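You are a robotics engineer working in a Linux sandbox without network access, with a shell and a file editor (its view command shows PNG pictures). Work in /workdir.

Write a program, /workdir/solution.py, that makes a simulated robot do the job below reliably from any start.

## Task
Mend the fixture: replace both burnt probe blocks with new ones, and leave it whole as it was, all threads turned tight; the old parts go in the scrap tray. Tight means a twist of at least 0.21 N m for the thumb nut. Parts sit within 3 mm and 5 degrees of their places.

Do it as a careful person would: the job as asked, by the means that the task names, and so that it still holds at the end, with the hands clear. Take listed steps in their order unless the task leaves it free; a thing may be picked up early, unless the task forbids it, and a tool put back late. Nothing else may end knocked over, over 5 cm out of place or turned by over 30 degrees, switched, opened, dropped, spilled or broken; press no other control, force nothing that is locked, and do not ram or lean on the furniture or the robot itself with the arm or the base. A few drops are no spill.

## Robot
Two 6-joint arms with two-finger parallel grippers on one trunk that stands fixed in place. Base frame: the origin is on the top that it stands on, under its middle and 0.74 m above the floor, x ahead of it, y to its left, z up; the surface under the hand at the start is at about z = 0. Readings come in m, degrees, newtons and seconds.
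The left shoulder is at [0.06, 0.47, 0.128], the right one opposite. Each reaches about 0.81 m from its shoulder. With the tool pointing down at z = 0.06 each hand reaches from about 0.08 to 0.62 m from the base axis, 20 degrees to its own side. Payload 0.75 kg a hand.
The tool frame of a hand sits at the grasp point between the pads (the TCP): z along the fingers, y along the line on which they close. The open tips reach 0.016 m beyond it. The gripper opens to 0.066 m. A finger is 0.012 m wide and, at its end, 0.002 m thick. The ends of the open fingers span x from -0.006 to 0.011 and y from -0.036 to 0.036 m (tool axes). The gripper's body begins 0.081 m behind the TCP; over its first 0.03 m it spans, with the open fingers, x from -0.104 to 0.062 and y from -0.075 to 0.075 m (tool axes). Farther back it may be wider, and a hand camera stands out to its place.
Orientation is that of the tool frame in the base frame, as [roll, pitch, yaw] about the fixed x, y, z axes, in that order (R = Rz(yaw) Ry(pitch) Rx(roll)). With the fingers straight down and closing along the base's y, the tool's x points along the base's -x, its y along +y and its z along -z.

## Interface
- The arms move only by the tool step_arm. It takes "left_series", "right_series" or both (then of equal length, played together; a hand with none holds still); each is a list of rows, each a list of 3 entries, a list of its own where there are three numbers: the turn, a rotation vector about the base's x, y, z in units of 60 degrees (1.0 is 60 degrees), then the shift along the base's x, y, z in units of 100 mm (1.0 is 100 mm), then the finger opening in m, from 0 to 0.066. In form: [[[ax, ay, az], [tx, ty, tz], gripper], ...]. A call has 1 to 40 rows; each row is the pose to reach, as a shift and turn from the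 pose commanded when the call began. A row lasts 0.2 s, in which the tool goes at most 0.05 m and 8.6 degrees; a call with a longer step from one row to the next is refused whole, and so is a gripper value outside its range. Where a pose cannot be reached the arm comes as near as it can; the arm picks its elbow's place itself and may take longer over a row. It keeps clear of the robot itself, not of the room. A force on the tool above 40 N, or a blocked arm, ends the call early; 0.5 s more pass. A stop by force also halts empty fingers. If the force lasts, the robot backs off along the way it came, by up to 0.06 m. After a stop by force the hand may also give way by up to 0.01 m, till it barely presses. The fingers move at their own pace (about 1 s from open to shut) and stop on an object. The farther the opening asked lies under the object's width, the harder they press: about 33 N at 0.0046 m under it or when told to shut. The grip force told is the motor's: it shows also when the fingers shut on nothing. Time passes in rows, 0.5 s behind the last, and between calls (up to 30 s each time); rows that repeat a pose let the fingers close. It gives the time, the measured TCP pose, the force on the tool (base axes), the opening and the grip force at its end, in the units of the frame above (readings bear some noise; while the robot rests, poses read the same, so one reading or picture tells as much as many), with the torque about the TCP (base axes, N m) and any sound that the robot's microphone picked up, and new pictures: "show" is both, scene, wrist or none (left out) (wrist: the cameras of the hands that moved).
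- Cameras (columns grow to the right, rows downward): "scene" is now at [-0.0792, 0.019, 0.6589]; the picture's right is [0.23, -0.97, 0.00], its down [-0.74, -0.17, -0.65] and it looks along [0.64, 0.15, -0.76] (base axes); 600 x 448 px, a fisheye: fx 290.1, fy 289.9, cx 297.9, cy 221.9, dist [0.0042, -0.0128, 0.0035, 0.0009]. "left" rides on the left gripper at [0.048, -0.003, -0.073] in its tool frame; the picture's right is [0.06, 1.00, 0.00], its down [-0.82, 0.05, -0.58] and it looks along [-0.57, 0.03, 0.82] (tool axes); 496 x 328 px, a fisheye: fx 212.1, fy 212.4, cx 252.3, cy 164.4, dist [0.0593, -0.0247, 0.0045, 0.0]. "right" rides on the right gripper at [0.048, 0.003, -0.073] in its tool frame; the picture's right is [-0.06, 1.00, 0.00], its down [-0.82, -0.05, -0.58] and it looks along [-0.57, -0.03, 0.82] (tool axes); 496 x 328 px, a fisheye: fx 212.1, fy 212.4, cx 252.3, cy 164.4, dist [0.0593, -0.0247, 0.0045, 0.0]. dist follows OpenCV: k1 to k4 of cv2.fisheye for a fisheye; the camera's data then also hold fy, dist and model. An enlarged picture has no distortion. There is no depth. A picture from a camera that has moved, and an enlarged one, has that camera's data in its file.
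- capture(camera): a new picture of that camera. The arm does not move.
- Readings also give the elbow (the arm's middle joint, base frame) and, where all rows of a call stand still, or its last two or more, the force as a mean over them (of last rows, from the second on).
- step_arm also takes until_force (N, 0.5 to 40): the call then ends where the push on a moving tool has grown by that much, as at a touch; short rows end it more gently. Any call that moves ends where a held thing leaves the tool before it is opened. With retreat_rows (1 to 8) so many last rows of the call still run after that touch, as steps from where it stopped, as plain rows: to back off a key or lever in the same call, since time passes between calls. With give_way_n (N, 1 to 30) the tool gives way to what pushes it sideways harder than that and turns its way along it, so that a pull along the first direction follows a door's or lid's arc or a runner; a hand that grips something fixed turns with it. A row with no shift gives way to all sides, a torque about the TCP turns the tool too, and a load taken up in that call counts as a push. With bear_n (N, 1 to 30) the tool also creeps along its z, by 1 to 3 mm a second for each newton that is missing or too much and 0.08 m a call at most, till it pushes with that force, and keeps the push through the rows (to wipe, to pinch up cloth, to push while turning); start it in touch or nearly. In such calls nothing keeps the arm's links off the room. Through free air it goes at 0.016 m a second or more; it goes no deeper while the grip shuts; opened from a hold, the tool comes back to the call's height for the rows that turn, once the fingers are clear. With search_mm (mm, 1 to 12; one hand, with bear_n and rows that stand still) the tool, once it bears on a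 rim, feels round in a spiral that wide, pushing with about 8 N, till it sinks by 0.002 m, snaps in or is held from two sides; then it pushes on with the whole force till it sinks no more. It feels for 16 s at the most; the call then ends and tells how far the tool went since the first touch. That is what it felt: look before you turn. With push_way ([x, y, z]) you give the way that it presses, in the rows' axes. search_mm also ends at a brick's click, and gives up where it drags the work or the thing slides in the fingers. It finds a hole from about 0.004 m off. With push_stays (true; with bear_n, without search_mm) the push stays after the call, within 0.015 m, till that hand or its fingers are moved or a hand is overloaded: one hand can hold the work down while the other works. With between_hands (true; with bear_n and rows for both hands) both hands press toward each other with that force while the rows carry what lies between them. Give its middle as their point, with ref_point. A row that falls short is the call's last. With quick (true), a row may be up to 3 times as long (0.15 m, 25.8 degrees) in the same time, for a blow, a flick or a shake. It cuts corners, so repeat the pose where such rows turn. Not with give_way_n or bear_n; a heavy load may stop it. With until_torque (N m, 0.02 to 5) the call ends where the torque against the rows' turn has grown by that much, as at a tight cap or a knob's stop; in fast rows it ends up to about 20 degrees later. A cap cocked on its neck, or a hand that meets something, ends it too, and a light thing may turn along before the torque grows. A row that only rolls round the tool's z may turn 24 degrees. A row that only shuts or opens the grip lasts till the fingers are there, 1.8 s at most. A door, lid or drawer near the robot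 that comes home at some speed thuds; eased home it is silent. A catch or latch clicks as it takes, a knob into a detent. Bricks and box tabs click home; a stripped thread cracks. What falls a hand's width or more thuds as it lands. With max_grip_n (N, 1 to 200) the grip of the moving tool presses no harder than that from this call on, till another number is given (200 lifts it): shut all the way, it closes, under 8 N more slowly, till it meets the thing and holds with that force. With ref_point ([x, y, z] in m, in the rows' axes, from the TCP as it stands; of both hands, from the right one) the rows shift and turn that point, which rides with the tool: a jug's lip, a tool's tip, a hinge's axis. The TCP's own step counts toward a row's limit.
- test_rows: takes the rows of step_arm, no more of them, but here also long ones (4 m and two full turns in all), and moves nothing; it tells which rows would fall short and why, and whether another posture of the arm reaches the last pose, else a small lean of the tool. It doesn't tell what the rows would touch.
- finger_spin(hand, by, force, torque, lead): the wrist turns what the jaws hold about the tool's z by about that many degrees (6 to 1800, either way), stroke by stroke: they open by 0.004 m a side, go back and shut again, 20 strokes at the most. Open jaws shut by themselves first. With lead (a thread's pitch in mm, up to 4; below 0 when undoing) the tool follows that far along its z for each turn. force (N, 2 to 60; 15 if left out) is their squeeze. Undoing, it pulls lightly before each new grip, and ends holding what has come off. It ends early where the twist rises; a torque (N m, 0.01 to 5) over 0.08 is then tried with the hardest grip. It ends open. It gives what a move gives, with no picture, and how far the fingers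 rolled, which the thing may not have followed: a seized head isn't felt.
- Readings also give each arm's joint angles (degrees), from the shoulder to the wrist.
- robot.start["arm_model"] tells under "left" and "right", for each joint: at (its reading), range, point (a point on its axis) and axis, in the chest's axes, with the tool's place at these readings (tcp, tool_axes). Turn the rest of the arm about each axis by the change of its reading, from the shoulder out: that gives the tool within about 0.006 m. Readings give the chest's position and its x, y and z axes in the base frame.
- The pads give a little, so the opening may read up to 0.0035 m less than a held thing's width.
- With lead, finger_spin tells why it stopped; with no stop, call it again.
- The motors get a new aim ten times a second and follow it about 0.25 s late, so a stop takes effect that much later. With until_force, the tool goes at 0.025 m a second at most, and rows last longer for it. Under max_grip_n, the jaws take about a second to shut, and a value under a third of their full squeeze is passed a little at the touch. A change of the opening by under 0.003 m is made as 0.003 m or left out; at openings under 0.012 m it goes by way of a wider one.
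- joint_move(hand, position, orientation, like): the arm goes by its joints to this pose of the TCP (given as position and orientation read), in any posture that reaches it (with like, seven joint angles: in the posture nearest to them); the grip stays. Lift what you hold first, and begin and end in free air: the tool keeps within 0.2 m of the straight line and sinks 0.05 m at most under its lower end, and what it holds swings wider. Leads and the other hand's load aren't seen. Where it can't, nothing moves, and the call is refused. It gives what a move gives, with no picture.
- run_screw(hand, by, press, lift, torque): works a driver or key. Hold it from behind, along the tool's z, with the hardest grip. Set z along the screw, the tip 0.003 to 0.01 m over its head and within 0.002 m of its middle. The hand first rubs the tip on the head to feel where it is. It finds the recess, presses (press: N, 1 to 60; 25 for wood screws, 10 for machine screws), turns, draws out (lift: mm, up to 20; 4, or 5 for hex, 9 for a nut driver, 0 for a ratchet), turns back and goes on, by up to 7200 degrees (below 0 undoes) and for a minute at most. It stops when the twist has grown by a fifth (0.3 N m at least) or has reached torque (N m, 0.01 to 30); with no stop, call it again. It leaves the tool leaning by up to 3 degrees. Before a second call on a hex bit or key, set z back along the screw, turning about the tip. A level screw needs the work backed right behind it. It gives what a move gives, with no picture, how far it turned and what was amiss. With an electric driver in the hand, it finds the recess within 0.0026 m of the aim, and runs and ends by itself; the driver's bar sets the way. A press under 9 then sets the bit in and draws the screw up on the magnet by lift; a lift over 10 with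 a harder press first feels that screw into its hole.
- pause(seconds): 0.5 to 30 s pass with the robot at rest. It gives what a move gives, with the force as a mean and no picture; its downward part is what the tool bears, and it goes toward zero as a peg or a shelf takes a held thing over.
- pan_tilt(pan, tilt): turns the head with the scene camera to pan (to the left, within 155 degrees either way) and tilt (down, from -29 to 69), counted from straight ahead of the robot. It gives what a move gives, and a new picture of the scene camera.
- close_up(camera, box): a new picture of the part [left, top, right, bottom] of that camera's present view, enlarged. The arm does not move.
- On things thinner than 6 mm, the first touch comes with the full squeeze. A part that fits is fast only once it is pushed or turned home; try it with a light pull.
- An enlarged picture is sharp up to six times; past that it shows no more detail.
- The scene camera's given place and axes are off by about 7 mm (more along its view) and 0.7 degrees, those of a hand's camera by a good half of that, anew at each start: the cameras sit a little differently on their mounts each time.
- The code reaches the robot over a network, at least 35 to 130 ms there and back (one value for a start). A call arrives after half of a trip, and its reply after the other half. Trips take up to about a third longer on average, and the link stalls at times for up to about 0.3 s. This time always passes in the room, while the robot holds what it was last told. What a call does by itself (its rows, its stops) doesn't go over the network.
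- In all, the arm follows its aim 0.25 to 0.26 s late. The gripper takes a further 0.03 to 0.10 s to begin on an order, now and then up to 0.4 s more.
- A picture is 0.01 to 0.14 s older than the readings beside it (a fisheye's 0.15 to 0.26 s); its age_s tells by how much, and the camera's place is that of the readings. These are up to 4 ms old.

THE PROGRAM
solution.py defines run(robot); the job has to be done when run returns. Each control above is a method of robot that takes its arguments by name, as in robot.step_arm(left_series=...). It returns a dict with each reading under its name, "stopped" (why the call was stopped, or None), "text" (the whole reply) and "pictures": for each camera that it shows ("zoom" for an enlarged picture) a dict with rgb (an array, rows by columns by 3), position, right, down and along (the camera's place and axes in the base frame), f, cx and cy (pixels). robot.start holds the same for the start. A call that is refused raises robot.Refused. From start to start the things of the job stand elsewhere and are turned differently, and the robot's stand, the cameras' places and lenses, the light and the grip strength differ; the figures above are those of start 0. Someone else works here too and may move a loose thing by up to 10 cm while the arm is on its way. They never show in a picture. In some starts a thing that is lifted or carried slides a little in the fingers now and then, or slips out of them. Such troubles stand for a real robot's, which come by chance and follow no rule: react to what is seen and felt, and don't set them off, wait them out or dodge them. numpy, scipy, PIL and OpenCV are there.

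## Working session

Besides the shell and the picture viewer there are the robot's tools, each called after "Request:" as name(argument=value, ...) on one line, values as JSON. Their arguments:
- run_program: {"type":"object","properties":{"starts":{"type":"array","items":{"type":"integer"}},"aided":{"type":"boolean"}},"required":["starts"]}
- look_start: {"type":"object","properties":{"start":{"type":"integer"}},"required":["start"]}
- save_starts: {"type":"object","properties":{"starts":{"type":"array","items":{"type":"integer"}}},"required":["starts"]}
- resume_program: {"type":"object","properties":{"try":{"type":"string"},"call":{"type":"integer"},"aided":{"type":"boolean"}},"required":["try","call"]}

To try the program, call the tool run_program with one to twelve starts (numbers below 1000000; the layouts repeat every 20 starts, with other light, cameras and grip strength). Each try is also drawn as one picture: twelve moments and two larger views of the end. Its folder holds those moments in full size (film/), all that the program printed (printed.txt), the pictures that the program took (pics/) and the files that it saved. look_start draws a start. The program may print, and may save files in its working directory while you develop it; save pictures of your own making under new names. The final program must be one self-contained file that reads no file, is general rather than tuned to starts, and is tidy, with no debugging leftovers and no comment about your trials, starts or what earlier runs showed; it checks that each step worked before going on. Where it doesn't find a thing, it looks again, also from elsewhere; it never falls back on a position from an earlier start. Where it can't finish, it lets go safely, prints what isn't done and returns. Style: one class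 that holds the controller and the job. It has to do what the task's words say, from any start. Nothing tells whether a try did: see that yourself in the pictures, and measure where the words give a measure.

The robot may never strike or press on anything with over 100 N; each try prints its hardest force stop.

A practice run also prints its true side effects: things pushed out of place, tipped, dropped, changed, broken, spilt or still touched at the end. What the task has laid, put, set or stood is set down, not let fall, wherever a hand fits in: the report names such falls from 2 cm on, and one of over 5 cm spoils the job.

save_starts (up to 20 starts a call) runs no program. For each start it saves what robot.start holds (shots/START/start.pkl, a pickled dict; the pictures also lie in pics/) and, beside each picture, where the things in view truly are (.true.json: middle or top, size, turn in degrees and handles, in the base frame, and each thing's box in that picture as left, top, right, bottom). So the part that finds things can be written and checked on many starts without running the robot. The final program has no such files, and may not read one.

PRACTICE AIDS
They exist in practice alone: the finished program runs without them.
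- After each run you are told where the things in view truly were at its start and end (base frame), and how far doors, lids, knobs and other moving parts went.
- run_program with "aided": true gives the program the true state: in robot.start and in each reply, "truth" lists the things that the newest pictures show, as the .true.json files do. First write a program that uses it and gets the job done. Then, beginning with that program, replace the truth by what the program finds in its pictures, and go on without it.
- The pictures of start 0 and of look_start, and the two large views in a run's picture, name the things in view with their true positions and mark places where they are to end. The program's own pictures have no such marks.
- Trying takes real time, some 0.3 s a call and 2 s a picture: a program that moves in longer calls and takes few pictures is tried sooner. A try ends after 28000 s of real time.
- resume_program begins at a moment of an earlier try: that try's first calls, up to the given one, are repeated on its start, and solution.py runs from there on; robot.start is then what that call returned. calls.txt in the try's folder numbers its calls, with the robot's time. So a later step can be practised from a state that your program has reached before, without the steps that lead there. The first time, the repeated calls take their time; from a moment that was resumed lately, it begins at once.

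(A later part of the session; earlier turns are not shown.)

View /workdir/pics/all0.png

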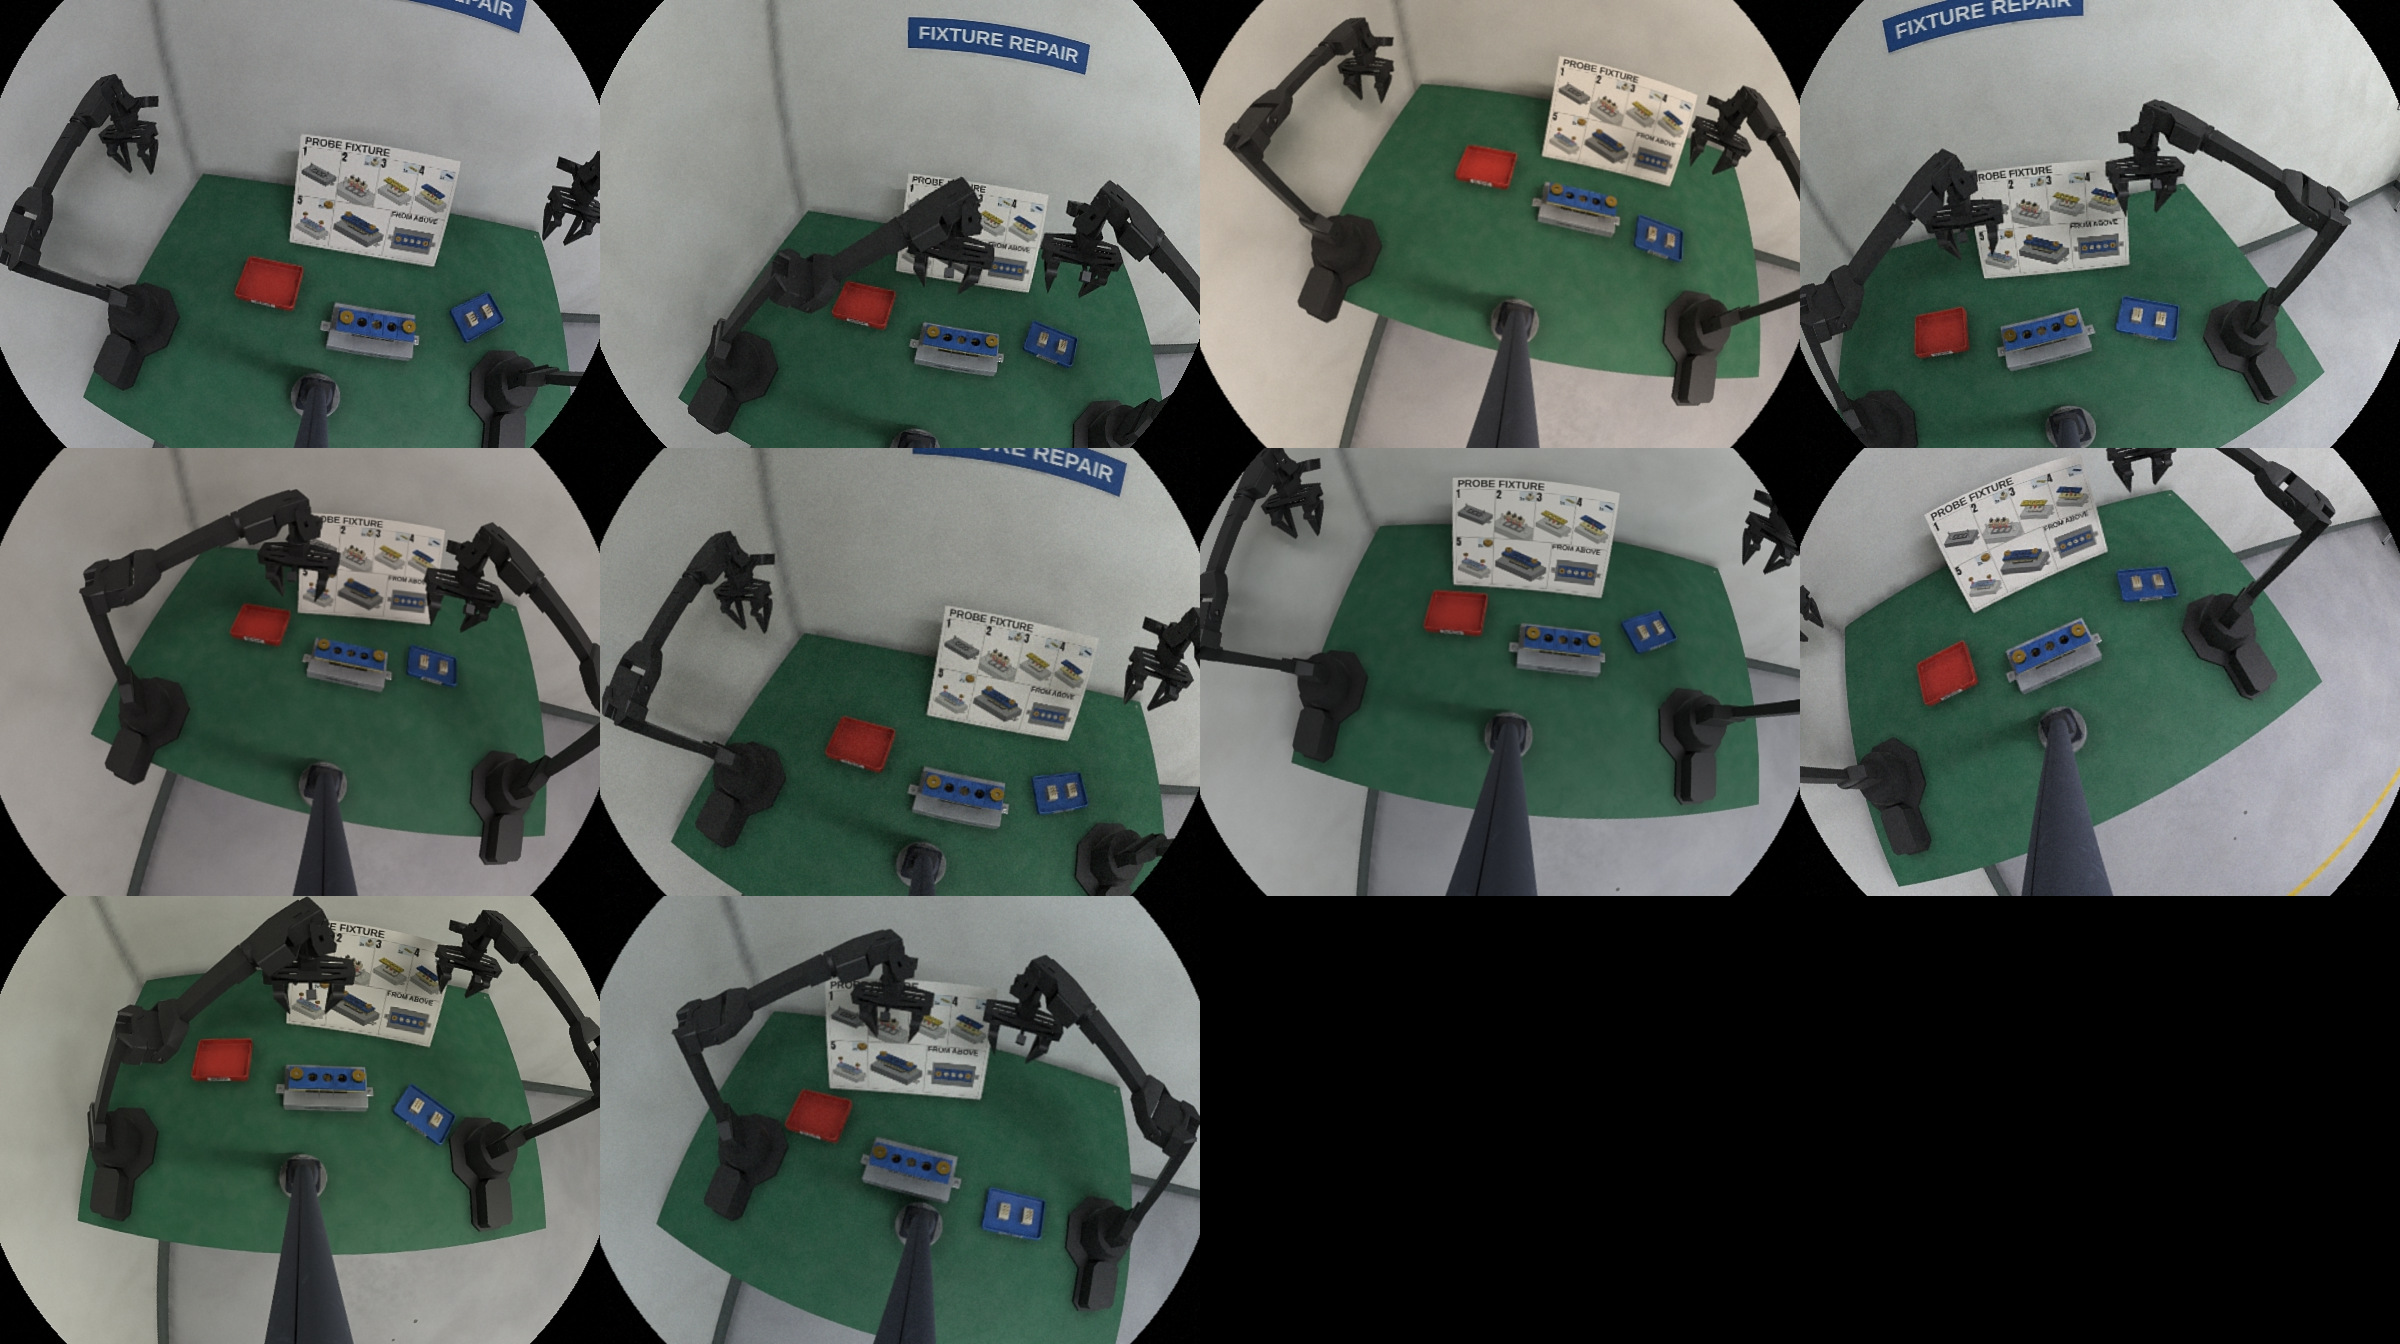

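View /workdir/pics/all1.png

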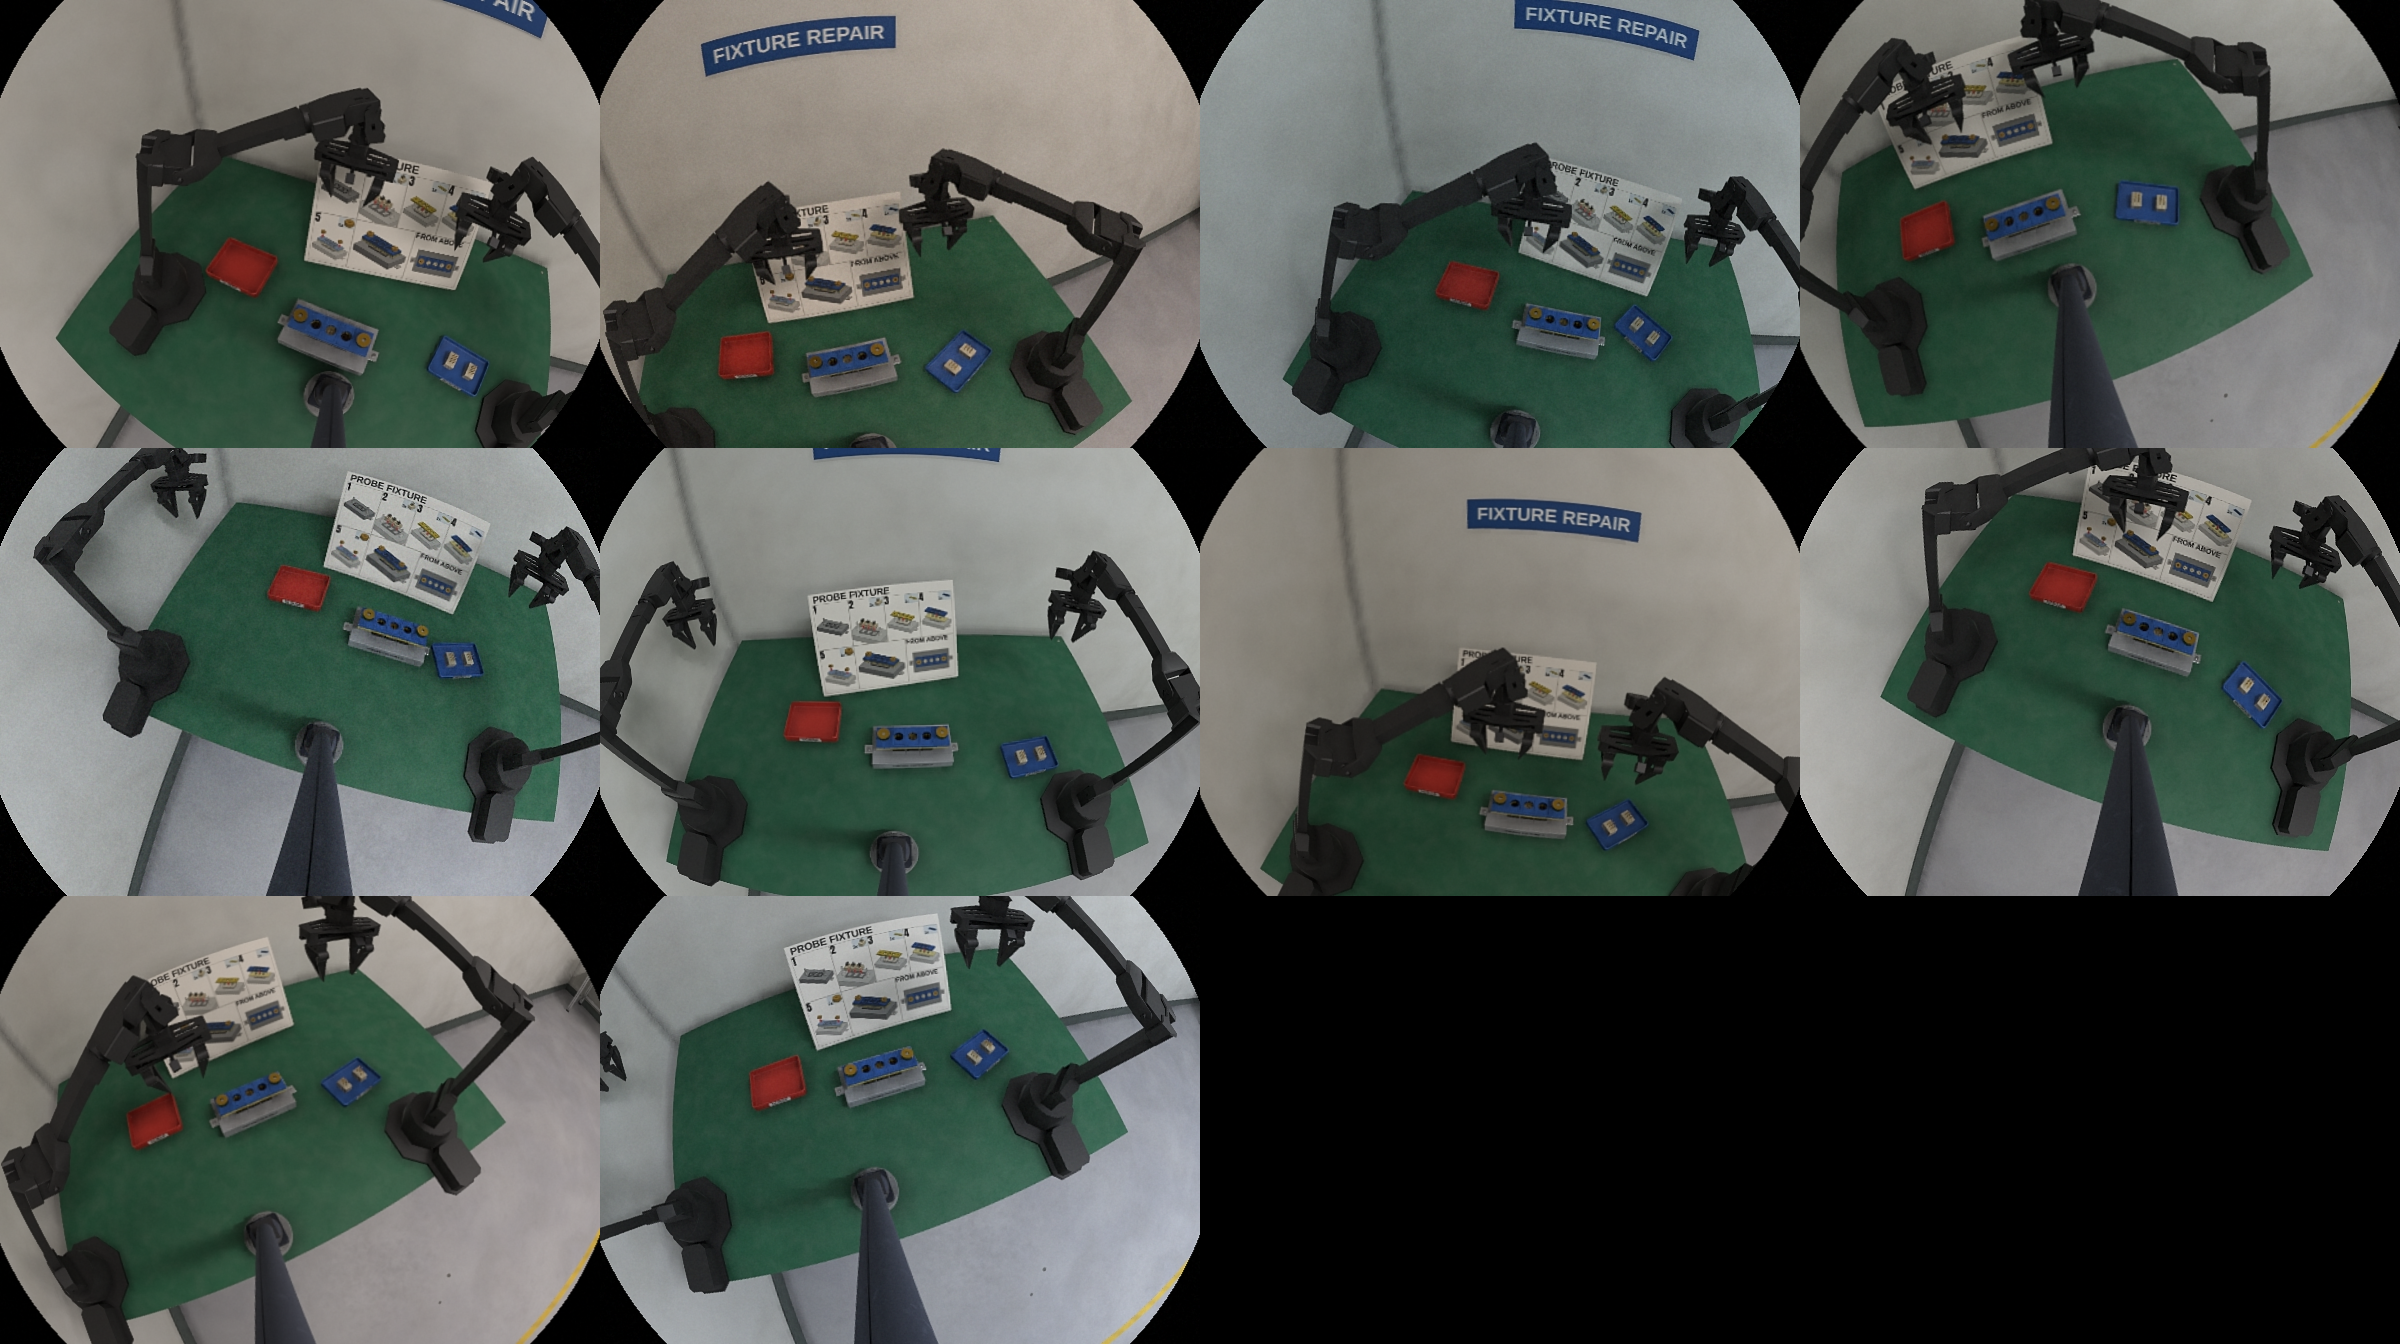

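```bash
cd /workdir; cat > tmp.py <<'EOF'
import pickle, json, numpy as np
for s in range(20):
    st=pickle.load(open(f'shots/{s}/start.pkl','rb'))
    t=[]
    for c in ('scene','left','right'):
        t+=json.load(open(f'shots/{s}/pics/000_{c}.true.json'))['things']
    d={}
    for x in t:
        d.setdefault(x['name'],[])
        e=(tuple(x.get('centre',x.get('top'))[:2]),x['yaw'])
        if e not in d[x['name']]: d[x['name']].append(e)
    n=d['nest plate'][0]
    print(s,'fix',n,'burnt',[round(b[0][1]-n[0][1],3) for b in d.get('burnt probe block',[])],'tray',d['block tray'],'scrap',d['scrap tray'],'leaf',d.get('leaflet'), set(d)-{'nest plate','burnt probe block','block tray','scrap tray','leaflet','probe block','thumb nut','guide plate','scrap tray inside'})
    print('      ',st['left_position'],st['left_orientation'],st['right_position'],st['right_orientation'])
EOF
python3 tmp.py; python3 - <<'EOF'
import pickle
for s in range(0,6):
    st=pickle.load(open(f'/workdir/shots/{s}/start.pkl','rb'))
    for c in st['pictures']:
        print(s,c,{k:v for k,v in st['pictures'][c].items() if k in('f','cx','cy','fy','dist')}, st['pictures'][c]['rgb'].shape)
EOF
```

```text
0 fix ((0.175, -0.1), -90.0) burnt [0.034, -0.034] tray [((0.257, -0.394), -62.0)] scrap [((0.255, 0.17), -90.0)] leaf None set()
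       [0.3002, 0.4703, 0.3123] [-180.0, -0.6, 179.9] [0.2982, -0.4408, 0.3171] [-179.9, -0.7, -179.9]
1 fix ((0.275, -0.05), -90.0) burnt [0.034, -0.034] tray [((0.329, -0.309), -108.0)] scrap [((0.355, 0.22), -90.0)] leaf [((0.606, -0.04), -90.0)] set()
       [0.2883, 0.0114, 0.2424] [179.1, -0.4, 179.7] [0.2809, -0.2142, 0.2903] [-179.3, -0.6, -179.8]
2 fix ((0.325, -0.1), -90.0) burnt [0.034, -0.034] tray [((0.298, -0.344), -97.0)] scrap [((0.405, 0.17), -90.0)] leaf [((0.592, -0.185), -89.0)] set()
       [0.3959, 0.4694, 0.2399] [179.7, -0.7, 180.0] [0.3759, -0.3539, 0.245] [-179.6, -0.6, -179.9]
3 fix ((0.225, 0.0), -90.0) burnt [0.034, -0.034] tray [((0.203, -0.259), -122.0)] scrap [((0.305, 0.27), -90.0)] leaf [((0.515, -0.091), -100.0)] set()
       [0.3421, 0.0834, 0.2429] [179.2, -0.6, 179.7] [0.3291, -0.2576, 0.2765] [-179.4, -0.4, -179.8]
4 fix ((0.325, 0.0), -90.0) burnt [0.034, -0.034] tray [((0.384, -0.241), -93.0)] scrap [((0.405, 0.27), -90.0)] leaf [((0.61, -0.016), -81.0)] set()
       [0.3256, 0.1355, 0.2437] [179.2, -0.6, 179.7] [0.307, -0.174, 0.2667] [-179.4, -0.6, -179.7]
5 fix ((0.175, -0.05), -90.0) burnt [0.034, -0.034] tray [((0.236, -0.31), -76.0)] scrap [((0.255, 0.22), -90.0)] leaf [((0.496, -0.129), -89.0)] set()
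       [0.3002, 0.4707, 0.3121] [-179.9, -0.7, -180.0] [0.3025, -0.3544, 0.3176] [-179.7, -0.5, -179.9]
6 fix ((0.225, -0.1), -90.0) burnt [0.034, -0.034] tray [((0.323, -0.36), -64.0)] scrap [((0.305, 0.17), -90.0)] leaf None set()
       [0.3005, 0.4698, 0.3248] [179.9, -0.7, -179.9] [0.3233, -0.4858, 0.3476] [179.9, -0.6, -179.6]
7 fix ((0.175, -0.05), -90.0) burnt [] tray [((0.264, -0.357), -107.0)] scrap [((0.255, 0.22), -90.0)] leaf [((0.504, -0.102), -87.0)] set()
       [0.3961, 0.471, 0.2658] [-180.0, -0.8, -180.0] [0.3647, -0.3659, 0.2716] [-179.9, -0.7, -179.9]
8 fix ((0.225, -0.05), -90.0) burnt [0.034, -0.034] tray [((0.166, -0.305), -126.0)] scrap [((0.305, 0.22), -90.0)] leaf [((0.504, -0.163), -98.0)] set()
       [0.288, 0.0095, 0.2422] [179.1, -0.4, 179.6] [0.376, -0.3345, 0.2446] [-179.6, -0.7, -179.9]
9 fix ((0.125, 0.05), -90.0) burnt [0.034, -0.034] tray [((0.078, -0.215), -91.0)] scrap [((0.205, 0.32), -90.0)] leaf [((0.431, 0.138), -80.0)] set()
       [0.3211, 0.1449, 0.2436] [179.3, -0.6, 179.8] [0.3377, -0.1012, 0.243] [-179.2, -0.5, -179.6]
10 fix ((0.125, 0.05), -90.0) burnt [0.034, -0.034] tray [((0.162, -0.277), -103.0)] scrap [((0.205, 0.32), -90.0)] leaf [((0.427, -0.004), -80.0)] set()
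       [0.3353, 0.1098, 0.2433] [179.2, -0.5, 179.7] [0.3129, -0.1634, 0.2436] [-179.3, -0.6, -179.8]
11 fix ((0.225, 0.0), -90.0) burnt [0.034, -0.034] tray [((0.171, -0.258), -61.0)] scrap [((0.305, 0.27), -90.0)] leaf [((0.498, -0.006), -91.0)] set()
       [0.3418, 0.0855, 0.2432] [179.4, -0.6, 179.7] [0.3448, -0.2353, 0.2444] [-179.4, -0.6, -179.8]
12 fix ((0.275, -0.05), -90.0) burnt [0.034, -0.034] tray [((0.316, -0.281), -128.0)] scrap [((0.355, 0.22), -90.0)] leaf [((0.577, -0.111), -101.0)] set()
       [0.3447, 0.0732, 0.243] [179.2, -0.6, 179.7] [0.3873, -0.3381, 0.2445] [-179.6, -0.6, -179.8]
13 fix ((0.175, 0.05), -90.0) burnt [0.034, -0.034] tray [((0.134, -0.235), -117.0)] scrap [((0.255, 0.32), -90.0)] leaf [((0.493, 0.137), -92.0)] set()
       [0.3223, 0.144, 0.2437] [179.3, -0.5, 179.7] [0.3384, -0.0994, 0.2429] [-179.3, -0.7, -179.8]
14 fix ((0.325, -0.1), -90.0) burnt [0.034, -0.034] tray [((0.325, -0.31), -70.0)] scrap [((0.405, 0.17), -90.0)] leaf [((0.594, -0.088), -95.0)] set()
       [0.3956, 0.4708, 0.2379] [-179.9, -0.9, -180.0] [0.4007, -0.3738, 0.2443] [-179.7, -0.7, -179.8]
15 fix ((0.275, -0.05), -90.0) burnt [0.034, -0.034] tray [((0.224, -0.366), -85.0)] scrap [((0.355, 0.22), -90.0)] leaf None set()
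       [0.3972, 0.4706, 0.2863] [-179.9, -0.8, -180.0] [0.3932, -0.4145, 0.2906] [-179.7, -0.7, -180.0]
16 fix ((0.325, 0.0), -90.0) burnt [0.034, -0.034] tray [((0.318, -0.243), -60.0)] scrap [((0.405, 0.27), -90.0)] leaf [((0.648, 0.053), -92.0)] set()
       [0.345, 0.0705, 0.2428] [179.2, -0.5, 179.7] [0.3029, -0.1813, 0.2442] [-179.3, -0.5, -179.8]
17 fix ((0.225, 0.0), -90.0) burnt [0.034, -0.034] tray [((0.18, -0.277), -117.0)] scrap [((0.305, 0.27), -90.0)] leaf [((0.515, 0.081), -92.0)] set()
       [0.3394, 0.0955, 0.2431] [179.1, -0.6, 179.7] [0.3494, -0.2276, 0.245] [-179.7, -0.6, -179.7]
18 fix ((0.325, -0.1), -90.0) burnt [0.034, -0.034] tray [((0.273, -0.374), -78.0)] scrap [((0.405, 0.17), -90.0)] leaf [((0.641, -0.119), -87.0)] set()
       [0.2878, 0.0231, 0.2425] [179.1, -0.4, 179.8] [0.318, -0.3191, 0.3513] [-179.6, -0.5, -180.0]
19 fix ((0.275, -0.1), -90.0) burnt [0.034, -0.034] tray [((0.263, -0.384), -68.0)] scrap [((0.355, 0.17), -90.0)] leaf [((0.529, -0.163), -88.0)] set()
       [0.3005, 0.4701, 0.325] [179.9, -0.7, 179.8] [0.276, -0.3152, 0.3339] [-179.4, -0.5, 180.0]
0 scene {'f': 290.1, 'cx': 297.9, 'cy': 221.9, 'fy': 289.9, 'dist': array([ 0.0042, -0.0128,  0.0035,  0.0009])} (448, 600, 3)
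0 right {'f': 212.1, 'cx': 252.3, 'cy': 164.4, 'fy': 212.4, 'dist': array([ 0.0593, -0.0247,  0.0045,  0.    ])} (328, 496, 3)
0 left {'f': 212.1, 'cx': 252.3, 'cy': 164.4, 'fy': 212.4, 'dist': array([ 0.0593, -0.0247,  0.0045,  0.    ])} (328, 496, 3)
1 scene {'f': 290.1, 'cx': 297.9, 'cy': 221.9, 'fy': 289.9, 'dist': array([ 0.0042, -0.0128,  0.0035,  0.0009])} (448, 600, 3)
1 right {'f': 212.1, 'cx': 252.3, 'cy': 164.4, 'fy': 212.4, 'dist': array([ 0.0593, -0.0247,  0.0045,  0.    ])} (328, 496, 3)
1 left {'f': 212.1, 'cx': 252.3, 'cy': 164.4, 'fy': 212.4, 'dist': array([ 0.0593, -0.0247,  0.0045,  0.    ])} (328, 496, 3)
2 scene {'f': 290.1, 'cx': 297.9, 'cy': 221.9, 'fy': 289.9, 'dist': array([ 0.0042, -0.0128,  0.0035,  0.0009])} (448, 600, 3)
2 right {'f': 212.1, 'cx': 252.3, 'cy': 164.4, 'fy': 212.4, 'dist': array([ 0.0593, -0.0247,  0.0045,  0.    ])} (328, 496, 3)
2 left {'f': 212.1, 'cx': 252.3, 'cy': 164.4, 'fy': 212.4, 'dist': array([ 0.0593, -0.0247,  0.0045,  0.    ])} (328, 496, 3)
3 scene {'f': 290.1, 'cx': 297.9, 'cy': 221.9, 'fy': 289.9, 'dist': array([ 0.0042, -0.0128,  0.0035,  0.0009])} (448, 600, 3)
3 right {'f': 212.1, 'cx': 252.3, 'cy': 164.4, 'fy': 212.4, 'dist': array([ 0.0593, -0.0247,  0.0045,  0.    ])} (328, 496, 3)
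3 left {'f': 212.1, 'cx': 252.3, 'cy': 164.4, 'fy': 212.4, 'dist': array([ 0.0593, -0.0247,  0.0045,  0.    ])} (328, 496, 3)
4 scene {'f': 290.1, 'cx': 297.9, 'cy': 221.9, 'fy': 289.9, 'dist': array([ 0.0042, -0.0128,  0.0035,  0.0009])} (448, 600, 3)
4 right {'f': 212.1, 'cx': 252.3, 'cy': 164.4, 'fy': 212.4, 'dist': array([ 0.0593, -0.0247,  0.0045,  0.    ])} (328, 496, 3)
4 left {'f': 212.1, 'cx': 252.3, 'cy': 164.4, 'fy': 212.4, 'dist': array([ 0.0593, -0.0247,  0.0045,  0.    ])} (328, 496, 3)
5 scene {'f': 290.1, 'cx': 297.9, 'cy': 221.9, 'fy': 289.9, 'dist': array([ 0.0042, -0.0128,  0.0035,  0.0009])} (448, 600, 3)
5 right {'f': 212.1, 'cx': 252.3, 'cy': 164.4, 'fy': 212.4, 'dist': array([ 0.0593, -0.0247,  0.0045,  0.    ])} (328, 496, 3)
5 left {'f': 212.1, 'cx': 252.3, 'cy': 164.4, 'fy': 212.4, 'dist': array([ 0.0593, -0.0247,  0.0045,  0.    ])} (328, 496, 3)
```

```bash
mkdir -p /workdir/dev; cd /workdir
cat > solution.py <<'EOF'
import numpy as np, pickle, os, sys
from scipy.spatial.transform import Rotation as Rot
def down(psi):
    return Rot.from_euler('z',psi,degrees=True).as_matrix()@np.diag([-1.,1,-1])
class C:
    def __init__(s,robot):
        s.robot=robot; s.r=robot.start; s.log=[]; s.grip={'left':.066,'right':.066}
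    def pose(s,h):
        return np.array(s.r[h+'_position']), Rot.from_euler('xyz',s.r[h+'_orientation'],degrees=True).as_matrix()
    def call(s,name,**k):
        r=getattr(s.robot,name)(**k)
        if 'right_position' in r: s.r=r
        s.log.append((name,k,r))
        return r
    def rel(s,h,dp,dr=(0,0,0),n=None,hold=0,**k):
        dp=np.array(dp,float);dr=np.array(dr,float)
        if n is None: n=int(max(1,np.ceil(np.linalg.norm(dp)/.03),np.ceil(np.degrees(np.linalg.norm(dr))/8)))
        rows=[[list(dr*i/n/np.radians(60)),list(dp*i/n*10),s.grip[h]] for i in list(range(1,n+1))+[n]*hold]
        return s.call('step_arm',**{h+'_series':rows},**k)
    def goto(s,h,p,R,it=3):
        for i in range(it):
            p0,R0=s.pose(h)
            s.rel(h,np.array(p)-p0,Rot.from_matrix(R@R0.T).as_rotvec())
            p0,R0=s.pose(h)
            print('  goto',i,np.round((p0-p)*1000,1),np.round(np.degrees(Rot.from_matrix(R0@R.T).as_rotvec()),2),s.r[h+'_wrist_force'],s.r['stopped'])
def run(robot):
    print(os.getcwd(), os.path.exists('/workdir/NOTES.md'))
    c=C(robot)
    h='right'
    for p,psi in [((.175,-.1,.2),90),((.175,-.1,.14),90),((.175,-.17,.13),90),((.175,-.1,.14),0),((.175,-.1,.11),45)]:
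        print(p,psi)
        c.goto(h,p,down(psi))
        c.call('capture',camera=h)
        c.call('close_up',camera=h,box=[98,0,398,300])
    print(c.r['text'])
    for d in [1,1,1,1,1,1,-1,-1,-1,-1,-1,-1,-1,-1]:
        c.rel(h,[d*.001,0,0]); print(d,c.r[h+'_position'],c.r[h+'_orientation'],c.r[h+'_joint angles'],c.r['time_s'])
    for d in [1,1,1,1,1,1,-1,-1,-1,-1,-1,-1,-1,-1]:
        c.rel(h,[0,d*.001,0]); print(d,c.r[h+'_position'],c.r[h+'_orientation'],c.r[h+'_joint angles'])
    for d in [1,1,1,1,1,1,-1,-1,-1,-1,-1,-1,-1,-1]:
        c.rel(h,[0,0,d*.001]); print(d,c.r[h+'_position'],c.r[h+'_orientation'],c.r[h+'_joint angles'])
    pickle.dump(c.log,open('log.pkl','wb'))
EOF
```

```text
(no output)
```

Request:
run_program(starts=[0])

```text
start 0: the program ran to its end; ended at 50 s after 67 calls; force stops 0; side effects: none; picture: runs/003_start0/film.png
truly, at the start (base frame, m): probe block middle [0.242, -0.368, 0.023], turned -62.0 degrees; probe block middle [0.175, -0.1, 0.049], turned -90.0 degrees; probe block middle [0.271, -0.42, 0.023], turned -62.0 degrees; guide plate middle [0.175, -0.1, 0.053], turned -90.0 degrees; nest plate middle [0.175, -0.1, 0.063], turned -90.0 degrees; thumb nut middle [0.175, -0.03, 0.075], turned -90.0 degrees; thumb nut middle [0.175, -0.17, 0.075], turned -90.0 degrees; burnt probe block middle [0.175, -0.066, 0.049], turned -90.0 degrees; burnt probe block middle [0.175, -0.134, 0.049], turned -90.0 degrees; scrap tray inside top [0.255, 0.17, 0.004], turned -90.0 degrees; block tray middle [0.257, -0.394, 0.008], turned -62.0 degrees; scrap tray middle [0.255, 0.17, 0.013], turned -90.0 degrees
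truly, at the end (base frame, m): probe block middle [0.242, -0.368, 0.023], turned -62.0 degrees; probe block middle [0.175, -0.1, 0.049], turned -90.0 degrees; probe block middle [0.271, -0.42, 0.023], turned -62.0 degrees; guide plate middle [0.175, -0.1, 0.053], turned -90.0 degrees; nest plate middle [0.175, -0.1, 0.063], turned -90.0 degrees; thumb nut middle [0.175, -0.03, 0.075], turned -90.0 degrees; thumb nut middle [0.175, -0.17, 0.075], turned -90.0 degrees; burnt probe block middle [0.175, -0.066, 0.049], turned -90.0 degrees; burnt probe block middle [0.175, -0.134, 0.049], turned -90.0 degrees; scrap tray inside top [0.255, 0.17, 0.004], turned -90.0 degrees; scrap tray middle [0.255, 0.17, 0.013], turned -90.0 degrees; leaflet middle [0.496, -0.055, 0.133], turned -90.0 degrees; block tray middle [0.257, -0.394, 0.008], turned -62.0 degrees
.1741, -0.1002, 0.1067] [-179.8, -0.4, -135.2] [72.9, 9.5, 0.0, 101.5, 0.0, 69.5, 28.0]
1 [0.1736, -0.0999, 0.1065] [-179.8, -0.4, -135.2] [72.9, 9.6, 0.0, 101.5, 0.0, 69.5, 28.1]
1 [0.1739, -0.0989, 0.1071] [-179.8, -0.4, -135.2] [72.9, 9.8, 0.0, 101.1, 0.0, 69.6, 28.1]
1 [0.1735, -0.0987, 0.107] [-179.8, -0.4, -135.2] [73.0, 9.8, 0.0, 101.1, 0.0, 69.6, 28.2]
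1 [0.1738, -0.0976, 0.1062] [-179.7, -0.4, -135.2] [73.0, 10.1, 0.0, 100.9, 0.0, 69.7, 28.2]
-1 [0.1738, -0.0975, 0.1063] [-179.7, -0.4, -135.2] [73.0, 10.1, 0.0, 100.8, 0.0, 69.7, 28.2]
-1 [0.1738, -0.0975, 0.1063] [-179.7, -0.4, -135.2] [73.0, 10.1, 0.0, 100.8, 0.0, 69.7, 28.2]
-1 [0.1738, -0.0975, 0.1063] [-179.7, -0.4, -135.2] [73.0, 10.1, 0.0, 100.8, 0.0, 69.7, 28.2]
-1 [0.1738, -0.0976, 0.1062] [-179.7, -0.4, -135.2] [73.0, 10.1, 0.0, 100.8, 0.0, 69.7, 28.2]
-1 [0.1737, -0.0978, 0.106] [-179.7, -0.5, -135.2] [73.0, 10.1, 0.0, 100.9, 0.0, 69.7, 28.2]
-1 [0.1734, -0.0993, 0.1046] [-179.6, -0.7, -135.2] [73.0, 10.0, 0.0, 101.2, 0.0, 69.7, 28.2]
-1 [0.1731, -0.1008, 0.1034] [-179.4, -1.0, -135.2] [73.0, 10.0, 0.0, 101.5, 0.0, 69.7, 28.2]
-1 [0.1727, -0.103, 0.1023] [-179.3, -1.1, -135.2] [72.9, 9.9, 0.0, 101.9, 0.0, 69.5, 28.1]
1 [0.1727, -0.1031, 0.1024] [-179.4, -1.1, -135.2] [72.9, 9.8, 0.0, 102.0, 0.0, 69.5, 28.1]
1 [0.1727, -0.1032, 0.1025] [-179.4, -1.1, -135.2] [72.9, 9.8, 0.0, 102.0, 0.0, 69.5, 28.1]
1 [0.1726, -0.1041, 0.1028] [-179.3, -1.3, -135.2] [72.9, 9.8, 0.0, 102.0, 0.0, 69.8, 28.1]
1 [0.1729, -0.1043, 0.1031] [-179.3, -1.3, -135.2] [72.9, 9.7, 0.0, 102.0, 0.0, 69.8, 28.0]
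1 [0.1727, -0.1048, 0.1044] [-179.3, -1.3, -135.2] [72.9, 9.5, 0.0, 102.0, 0.0, 70.0, 28.0]
1 [0.1726, -0.1046, 0.1058] [-179.2, -1.4, -135.2] [72.9, 9.5, 0.0, 101.7, 0.0, 70.4, 28.0]
-1 [0.1726, -0.1045, 0.1061] [-179.2, -1.4, -135.2] [72.9, 9.5, 0.0, 101.7, 0.0, 70.4, 28.0]
-1 [0.1727, -0.1044, 0.1063] [-179.2, -1.3, -135.2] [72.9, 9.5, 0.0, 101.7, 0.0, 70.4, 28.0]
-1 [0.1731, -0.1041, 0.1061] [-179.3, -1.2, -135.2] [72.9, 9.5, 0.0, 101.7, 0.0, 70.3, 28.0]
-1 [0.1731, -0.1034, 0.1061] [-179.4, -1.0, -135.2] [72.9, 9.5, 0.0, 101.7, 0.0, 70.1, 28.0]
-1 [0.1731, -0.1034, 0.1061] [-179.4, -1.0, -135.2] [72.9, 9.5, 0.0, 101.7, 0.0, 70.1, 28.0]
-1 [0.1734, -0.1034, 0.1053] [-179.5, -0.9, -135.2] [72.9, 9.4, 0.0, 101.9, 0.0, 69.7, 28.0]
-1 [0.1735, -0.1031, 0.1052] [-179.5, -0.7, -135.2] [72.9, 9.4, 0.0, 101.9, 0.0, 69.5, 28.0]
-1 [0.1732, -0.103, 0.1044] [-179.6, -0.7, -135.2] [72.9, 9.4, 0.0, 102.1, 0.0, 69.3, 28.0]
```

```bash
cd /workdir; d=$(ls -d runs/* | tail -1); cat $d/printed.txt; ls $d/pics
```

```text
/workdir/runs/003_start0 True
(0.175, -0.1, 0.2) 90
  goto 0 [-2.  -5.3 -3.3] [-0.6  0.6 -0.4] [-0.5, -5.4, -2.3] None
  goto 1 [0.4 1.4 0.4] [ 0.2 -0.1 -0. ] [-2.2, -6.0, -2.4] None
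  goto 2 [0.5 1.6 0.5] [ 0.2 -0.1 -0. ] [0.4, -2.2, -0.5] None
(0.175, -0.1, 0.14) 90
  goto 0 [0.7 1.8 2.9] [ 0.6 -0.2  0.3] [-0.4, 1.0, 2.2] None
  goto 1 [ 0.1 -0.7 -0.4] [ 0.1 -0.1  0.3] [0.1, 1.6, 2.8] None
  goto 2 [-0.8 -3.1 -3. ] [-0.8  0.2 -0. ] [-1.6, -5.1, -1.5] None
(0.175, -0.17, 0.13) 90
  goto 0 [ 0.9  3.1 -0.3] [-0.3  0.2 -0.2] [1.8, 5.2, -0.1] None
  goto 1 [-0.3  0.2 -0.9] [-0.1  0.1 -0.2] [1.6, 5.5, 1.5] None
  goto 2 [0.  0.3 0.5] [0.3 0.  0.2] [3.1, 6.7, 1.5] None
(0.175, -0.1, 0.14) 0
  goto 0 [-0.8 -4.   0.1] [-1.6  -0.7   0.09] [-1.3, -5.8, -1.7] None
  goto 1 [-1.9  1.   0.4] [-0.3 -0.4 -0. ] [-0.5, -0.7, 0.9] None
  goto 2 [1.3 0.7 0.2] [ 0.1  0.2 -0. ] [1.2, 0.1, 0.6] None
(0.175, -0.1, 0.11) 45
  goto 0 [0.2 1.6 3.9] [ 0.5   0.92 -0.1 ] [0.3, 1.2, 3.0] None
  goto 1 [ 0.   0.7 -0.3] [ 0.21  0.21 -0.1 ] [0.0, 1.6, 1.9] None
  goto 2 [-0.3  0.4 -0.6] [ 0.   0.  -0.2] [-0.5, -1.6, 0.4] None
time_s: 18.2
left_position: [0.3002, 0.4704, 0.3122]
left_orientation: [179.9, -0.7, 179.9]
left_wrist_force: [-0.4, 0.2, 0.3]
left_wrist_torque: [-0.02, -0.02, 0.01]
left_grip_width: 0.066
left_finger_force: 0.0
left_joint angles: [0.0, -19.8, 0.0, 94.1, -0.1, 106.5, -0.2]
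left_elbow: [0.0141, 0.47, 0.43]
right_position: [0.1747, -0.0996, 0.1094]
right_orientation: [180.0, 0.0, -135.2]
right_wrist_force: [-0.5, -1.6, 0.4]
right_wrist_torque: [0.21, 0.02, 0.0]
right_grip_width: 0.066
right_finger_force: 0.1
right_joint angles: [72.8, 9.2, 0.0, 101.4, 0.0, 69.4, 27.9]
right_elbow: [0.092, -0.3682, 0.4151]
right joints allow a turn about the tool's z of: [140.0, -200.0]
chest position: [0.0, -0.0, 0.128]
chest axes: [[1.0, 0.0, 0.0], [0.0, 1.0, 0.0], [0.0, 0.0, 1.0]]
head pan, tilt: [13.2, 49.2]
1 [0.175, -0.0996, 0.109] [180.0, 0.0, -135.2] [72.8, 9.3, 0.0, 101.4, 0.0, 69.4, 27.9] 19.2
1 [0.1759, -0.1001, 0.1089] [180.0, -0.1, -135.2] [72.6, 9.3, 0.0, 101.4, 0.0, 69.4, 27.7] 19.9
1 [0.176, -0.1001, 0.1088] [180.0, -0.1, -135.2] [72.6, 9.3, 0.0, 101.4, 0.0, 69.4, 27.7] 20.7
1 [0.1772, -0.1005, 0.1085] [-180.0, -0.1, -135.1] [72.4, 9.3, 0.0, 101.4, 0.0, 69.4, 27.5] 21.4
1 [0.1782, -0.101, 0.1085] [180.0, -0.1, -135.2] [72.2, 9.3, 0.0, 101.4, 0.0, 69.5, 27.3] 22.2
1 [0.1797, -0.1015, 0.1077] [-179.9, -0.3, -135.2] [72.0, 9.5, 0.0, 101.4, 0.0, 69.5, 27.1] 22.9
-1 [0.1797, -0.1015, 0.1077] [-179.9, -0.3, -135.2] [72.0, 9.5, 0.0, 101.3, 0.0, 69.5, 27.1] 23.9
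-1 [0.1797, -0.1014, 0.1076] [-179.9, -0.3, -135.2] [72.0, 9.5, 0.0, 101.3, 0.0, 69.5, 27.1] 24.7
-1 [0.1797, -0.1014, 0.1076] [-179.9, -0.3, -135.2] [72.0, 9.5, 0.0, 101.3, 0.0, 69.5, 27.1] 25.4
-1 [0.179, -0.1014, 0.1076] [-179.9, -0.3, -135.1] [72.1, 9.5, 0.0, 101.3, 0.0, 69.5, 27.2] 26.2
-1 [0.1771, -0.1009, 0.1074] [-179.8, -0.3, -135.1] [72.4, 9.5, 0.0, 101.4, 0.0, 69.5, 27.4] 26.9
-1 [0.1764, -0.1004, 0.1073] [-179.8, -0.3, -135.1] [72.5, 9.5, 0.0, 101.4, 0.0, 69.5, 27.6] 27.7
-1 [0.1763, -0.1006, 0.1072] [-179.8, -0.3, -135.1] [72.5, 9.5, 0.0, 101.4, 0.0, 69.5, 27.6] 28.4
-1 [0.1753, -0.1004, 0.1065] [-179.8, -0.4, -135.2] [72.7, 9.5, 0.0, 101.5, 0.0, 69.5, 27.8] 29.3
1 [0.1741, -0.1002, 0.1067] [-179.8, -0.4, -135.2] [72.9, 9.5, 0.0, 101.5, 0.0, 69.5, 28.0]
1 [0.1741, -0.1002, 0.1067] [-179.8, -0.4, -135.2] [72.9, 9.5, 0.0, 101.5, 0.0, 69.5, 28.0]
1 [0.1736, -0.0999, 0.1065] [-179.8, -0.4, -135.2] [72.9, 9.6, 0.0, 101.5, 0.0, 69.5, 28.1]
1 [0.1739, -0.0989, 0.1071] [-179.8, -0.4, -135.2] [72.9, 9.8, 0.0, 101.1, 0.0, 69.6, 28.1]
1 [0.1735, -0.0987, 0.107] [-179.8, -0.4, -135.2] [73.0, 9.8, 0.0, 101.1, 0.0, 69.6, 28.2]
1 [0.1738, -0.0976, 0.1062] [-179.7, -0.4, -135.2] [73.0, 10.1, 0.0, 100.9, 0.0, 69.7, 28.2]
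-1 [0.1738, -0.0975, 0.1063] [-179.7, -0.4, -135.2] [73.0, 10.1, 0.0, 100.8, 0.0, 69.7, 28.2]
-1 [0.1738, -0.0975, 0.1063] [-179.7, -0.4, -135.2] [73.0, 10.1, 0.0, 100.8, 0.0, 69.7, 28.2]
-1 [0.1738, -0.0975, 0.1063] [-179.7, -0.4, -135.2] [73.0, 10.1, 0.0, 100.8, 0.0, 69.7, 28.2]
-1 [0.1738, -0.0976, 0.1062] [-179.7, -0.4, -135.2] [73.0, 10.1, 0.0, 100.8, 0.0, 69.7, 28.2]
-1 [0.1737, -0.0978, 0.106] [-179.7, -0.5, -135.2] [73.0, 10.1, 0.0, 100.9, 0.0, 69.7, 28.2]
-1 [0.1734, -0.0993, 0.1046] [-179.6, -0.7, -135.2] [73.0, 10.0, 0.0, 101.2, 0.0, 69.7, 28.2]
-1 [0.1731, -0.1008, 0.1034] [-179.4, -1.0, -135.2] [73.0, 10.0, 0.0, 101.5, 0.0, 69.7, 28.2]
-1 [0.1727, -0.103, 0.1023] [-179.3, -1.1, -135.2] [72.9, 9.9, 0.0, 101.9, 0.0, 69.5, 28.1]
1 [0.1727, -0.1031, 0.1024] [-179.4, -1.1, -135.2] [72.9, 9.8, 0.0, 102.0, 0.0, 69.5, 28.1]
1 [0.1727, -0.1032, 0.1025] [-179.4, -1.1, -135.2] [72.9, 9.8, 0.0, 102.0, 0.0, 69.5, 28.1]
1 [0.1726, -0.1041, 0.1028] [-179.3, -1.3, -135.2] [72.9, 9.8, 0.0, 102.0, 0.0, 69.8, 28.1]
1 [0.1729, -0.1043, 0.1031] [-179.3, -1.3, -135.2] [72.9, 9.7, 0.0, 102.0, 0.0, 69.8, 28.0]
1 [0.1727, -0.1048, 0.1044] [-179.3, -1.3, -135.2] [72.9, 9.5, 0.0, 102.0, 0.0, 70.0, 28.0]
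1 [0.1726, -0.1046, 0.1058] [-179.2, -1.4, -135.2] [72.9, 9.5, 0.0, 101.7, 0.0, 70.4, 28.0]
-1 [0.1726, -0.1045, 0.1061] [-179.2, -1.4, -135.2] [72.9, 9.5, 0.0, 101.7, 0.0, 70.4, 28.0]
-1 [0.1727, -0.1044, 0.1063] [-179.2, -1.3, -135.2] [72.9, 9.5, 0.0, 101.7, 0.0, 70.4, 28.0]
-1 [0.1731, -0.1041, 0.1061] [-179.3, -1.2, -135.2] [72.9, 9.5, 0.0, 101.7, 0.0, 70.3, 28.0]
-1 [0.1731, -0.1034, 0.1061] [-179.4, -1.0, -135.2] [72.9, 9.5, 0.0, 101.7, 0.0, 70.1, 28.0]
-1 [0.1731, -0.1034, 0.1061] [-179.4, -1.0, -135.2] [72.9, 9.5, 0.0, 101.7, 0.0, 70.1, 28.0]
-1 [0.1734, -0.1034, 0.1053] [-179.5, -0.9, -135.2] [72.9, 9.4, 0.0, 101.9, 0.0, 69.7, 28.0]
-1 [0.1735, -0.1031, 0.1052] [-179.5, -0.7, -135.2] [72.9, 9.4, 0.0, 101.9, 0.0, 69.5, 28.0]
-1 [0.1732, -0.103, 0.1044] [-179.6, -0.7, -135.2] [72.9, 9.4, 0.0, 102.1, 0.0, 69.3, 28.0]
000_left.json
000_left.png
000_right.json
000_right.png
000_scene.json
000_scene.png
004_right.json
004_right.png
005_zoom.json
005_zoom.png
010_right.json
010_right.png
011_zoom.json
011_zoom.png
015_right.json
015_right.png
016_zoom.json
016_zoom.png
021_right.json
021_right.png
022_zoom.json
022_zoom.png
026_right.json
026_right.png
027_zoom.json
027_zoom.png
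```

```bash
cd /workdir; cat > dev/mont.py <<'EOF'
import sys, numpy as np
from PIL import Image, ImageDraw
def mont(files,out,cols=3,w=600):
    ims=[Image.open(f).convert('RGB') for f in files]
    ims=[im.resize((w,int(im.height*w/im.width)),Image.LANCZOS) for im in ims]
    rows=[ims[i:i+cols] for i in range(0,len(ims),cols)]
    H=sum(max(i.height for i in r) for r in rows)
    M=Image.new('RGB',(w*min(cols,len(ims)),H)); y=0;k=0
    for r in rows:
        for j,im in enumerate(r):
            M.paste(im,(j*w,y)); ImageDraw.Draw(M).text((j*w+3,y+3),files[k].split('/')[-1],fill=(255,255,0));k+=1
        y+=max(i.height for i in r)
    M.save(out)
if __name__=='__main__':
    mont(sys.argv[4:],sys.argv[1],int(sys.argv[2]),int(sys.argv[3]))
EOF
d=runs/003_start0/pics; python3 dev/mont.py pics/m.png 3 600 $d/004_right.png $d/010_right.png $d/015_right.png $d/005_zoom.png $d/011_zoom.png $d/016_zoom.png $d/021_right.png $d/026_right.png $d/027_zoom.png; cat $d/011_zoom.json $d/010_right.json
```

```text
{"position": [0.1714, -0.1485, 0.2117], "right": [-0.9981, 0.0603, 0.0028], "down": [0.0514, 0.8244, 0.5637], "along": [0.0317, 0.5629, -0.826], "f": 231.5, "cx": 258.7, "cy": 282.2, "age_s": 0.193}{"position": [0.1714, -0.1486, 0.2117], "right": [-0.9981, 0.0603, 0.0028], "down": [0.0513, 0.8243, 0.5637], "along": [0.0317, 0.5629, -0.826], "f": 212.1, "cx": 252.3, "cy": 164.4, "fy": 212.4, "dist": [0.0593, -0.0247, 0.0045, 0.0], "model": "fisheye", "age_s": 0.176}
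```

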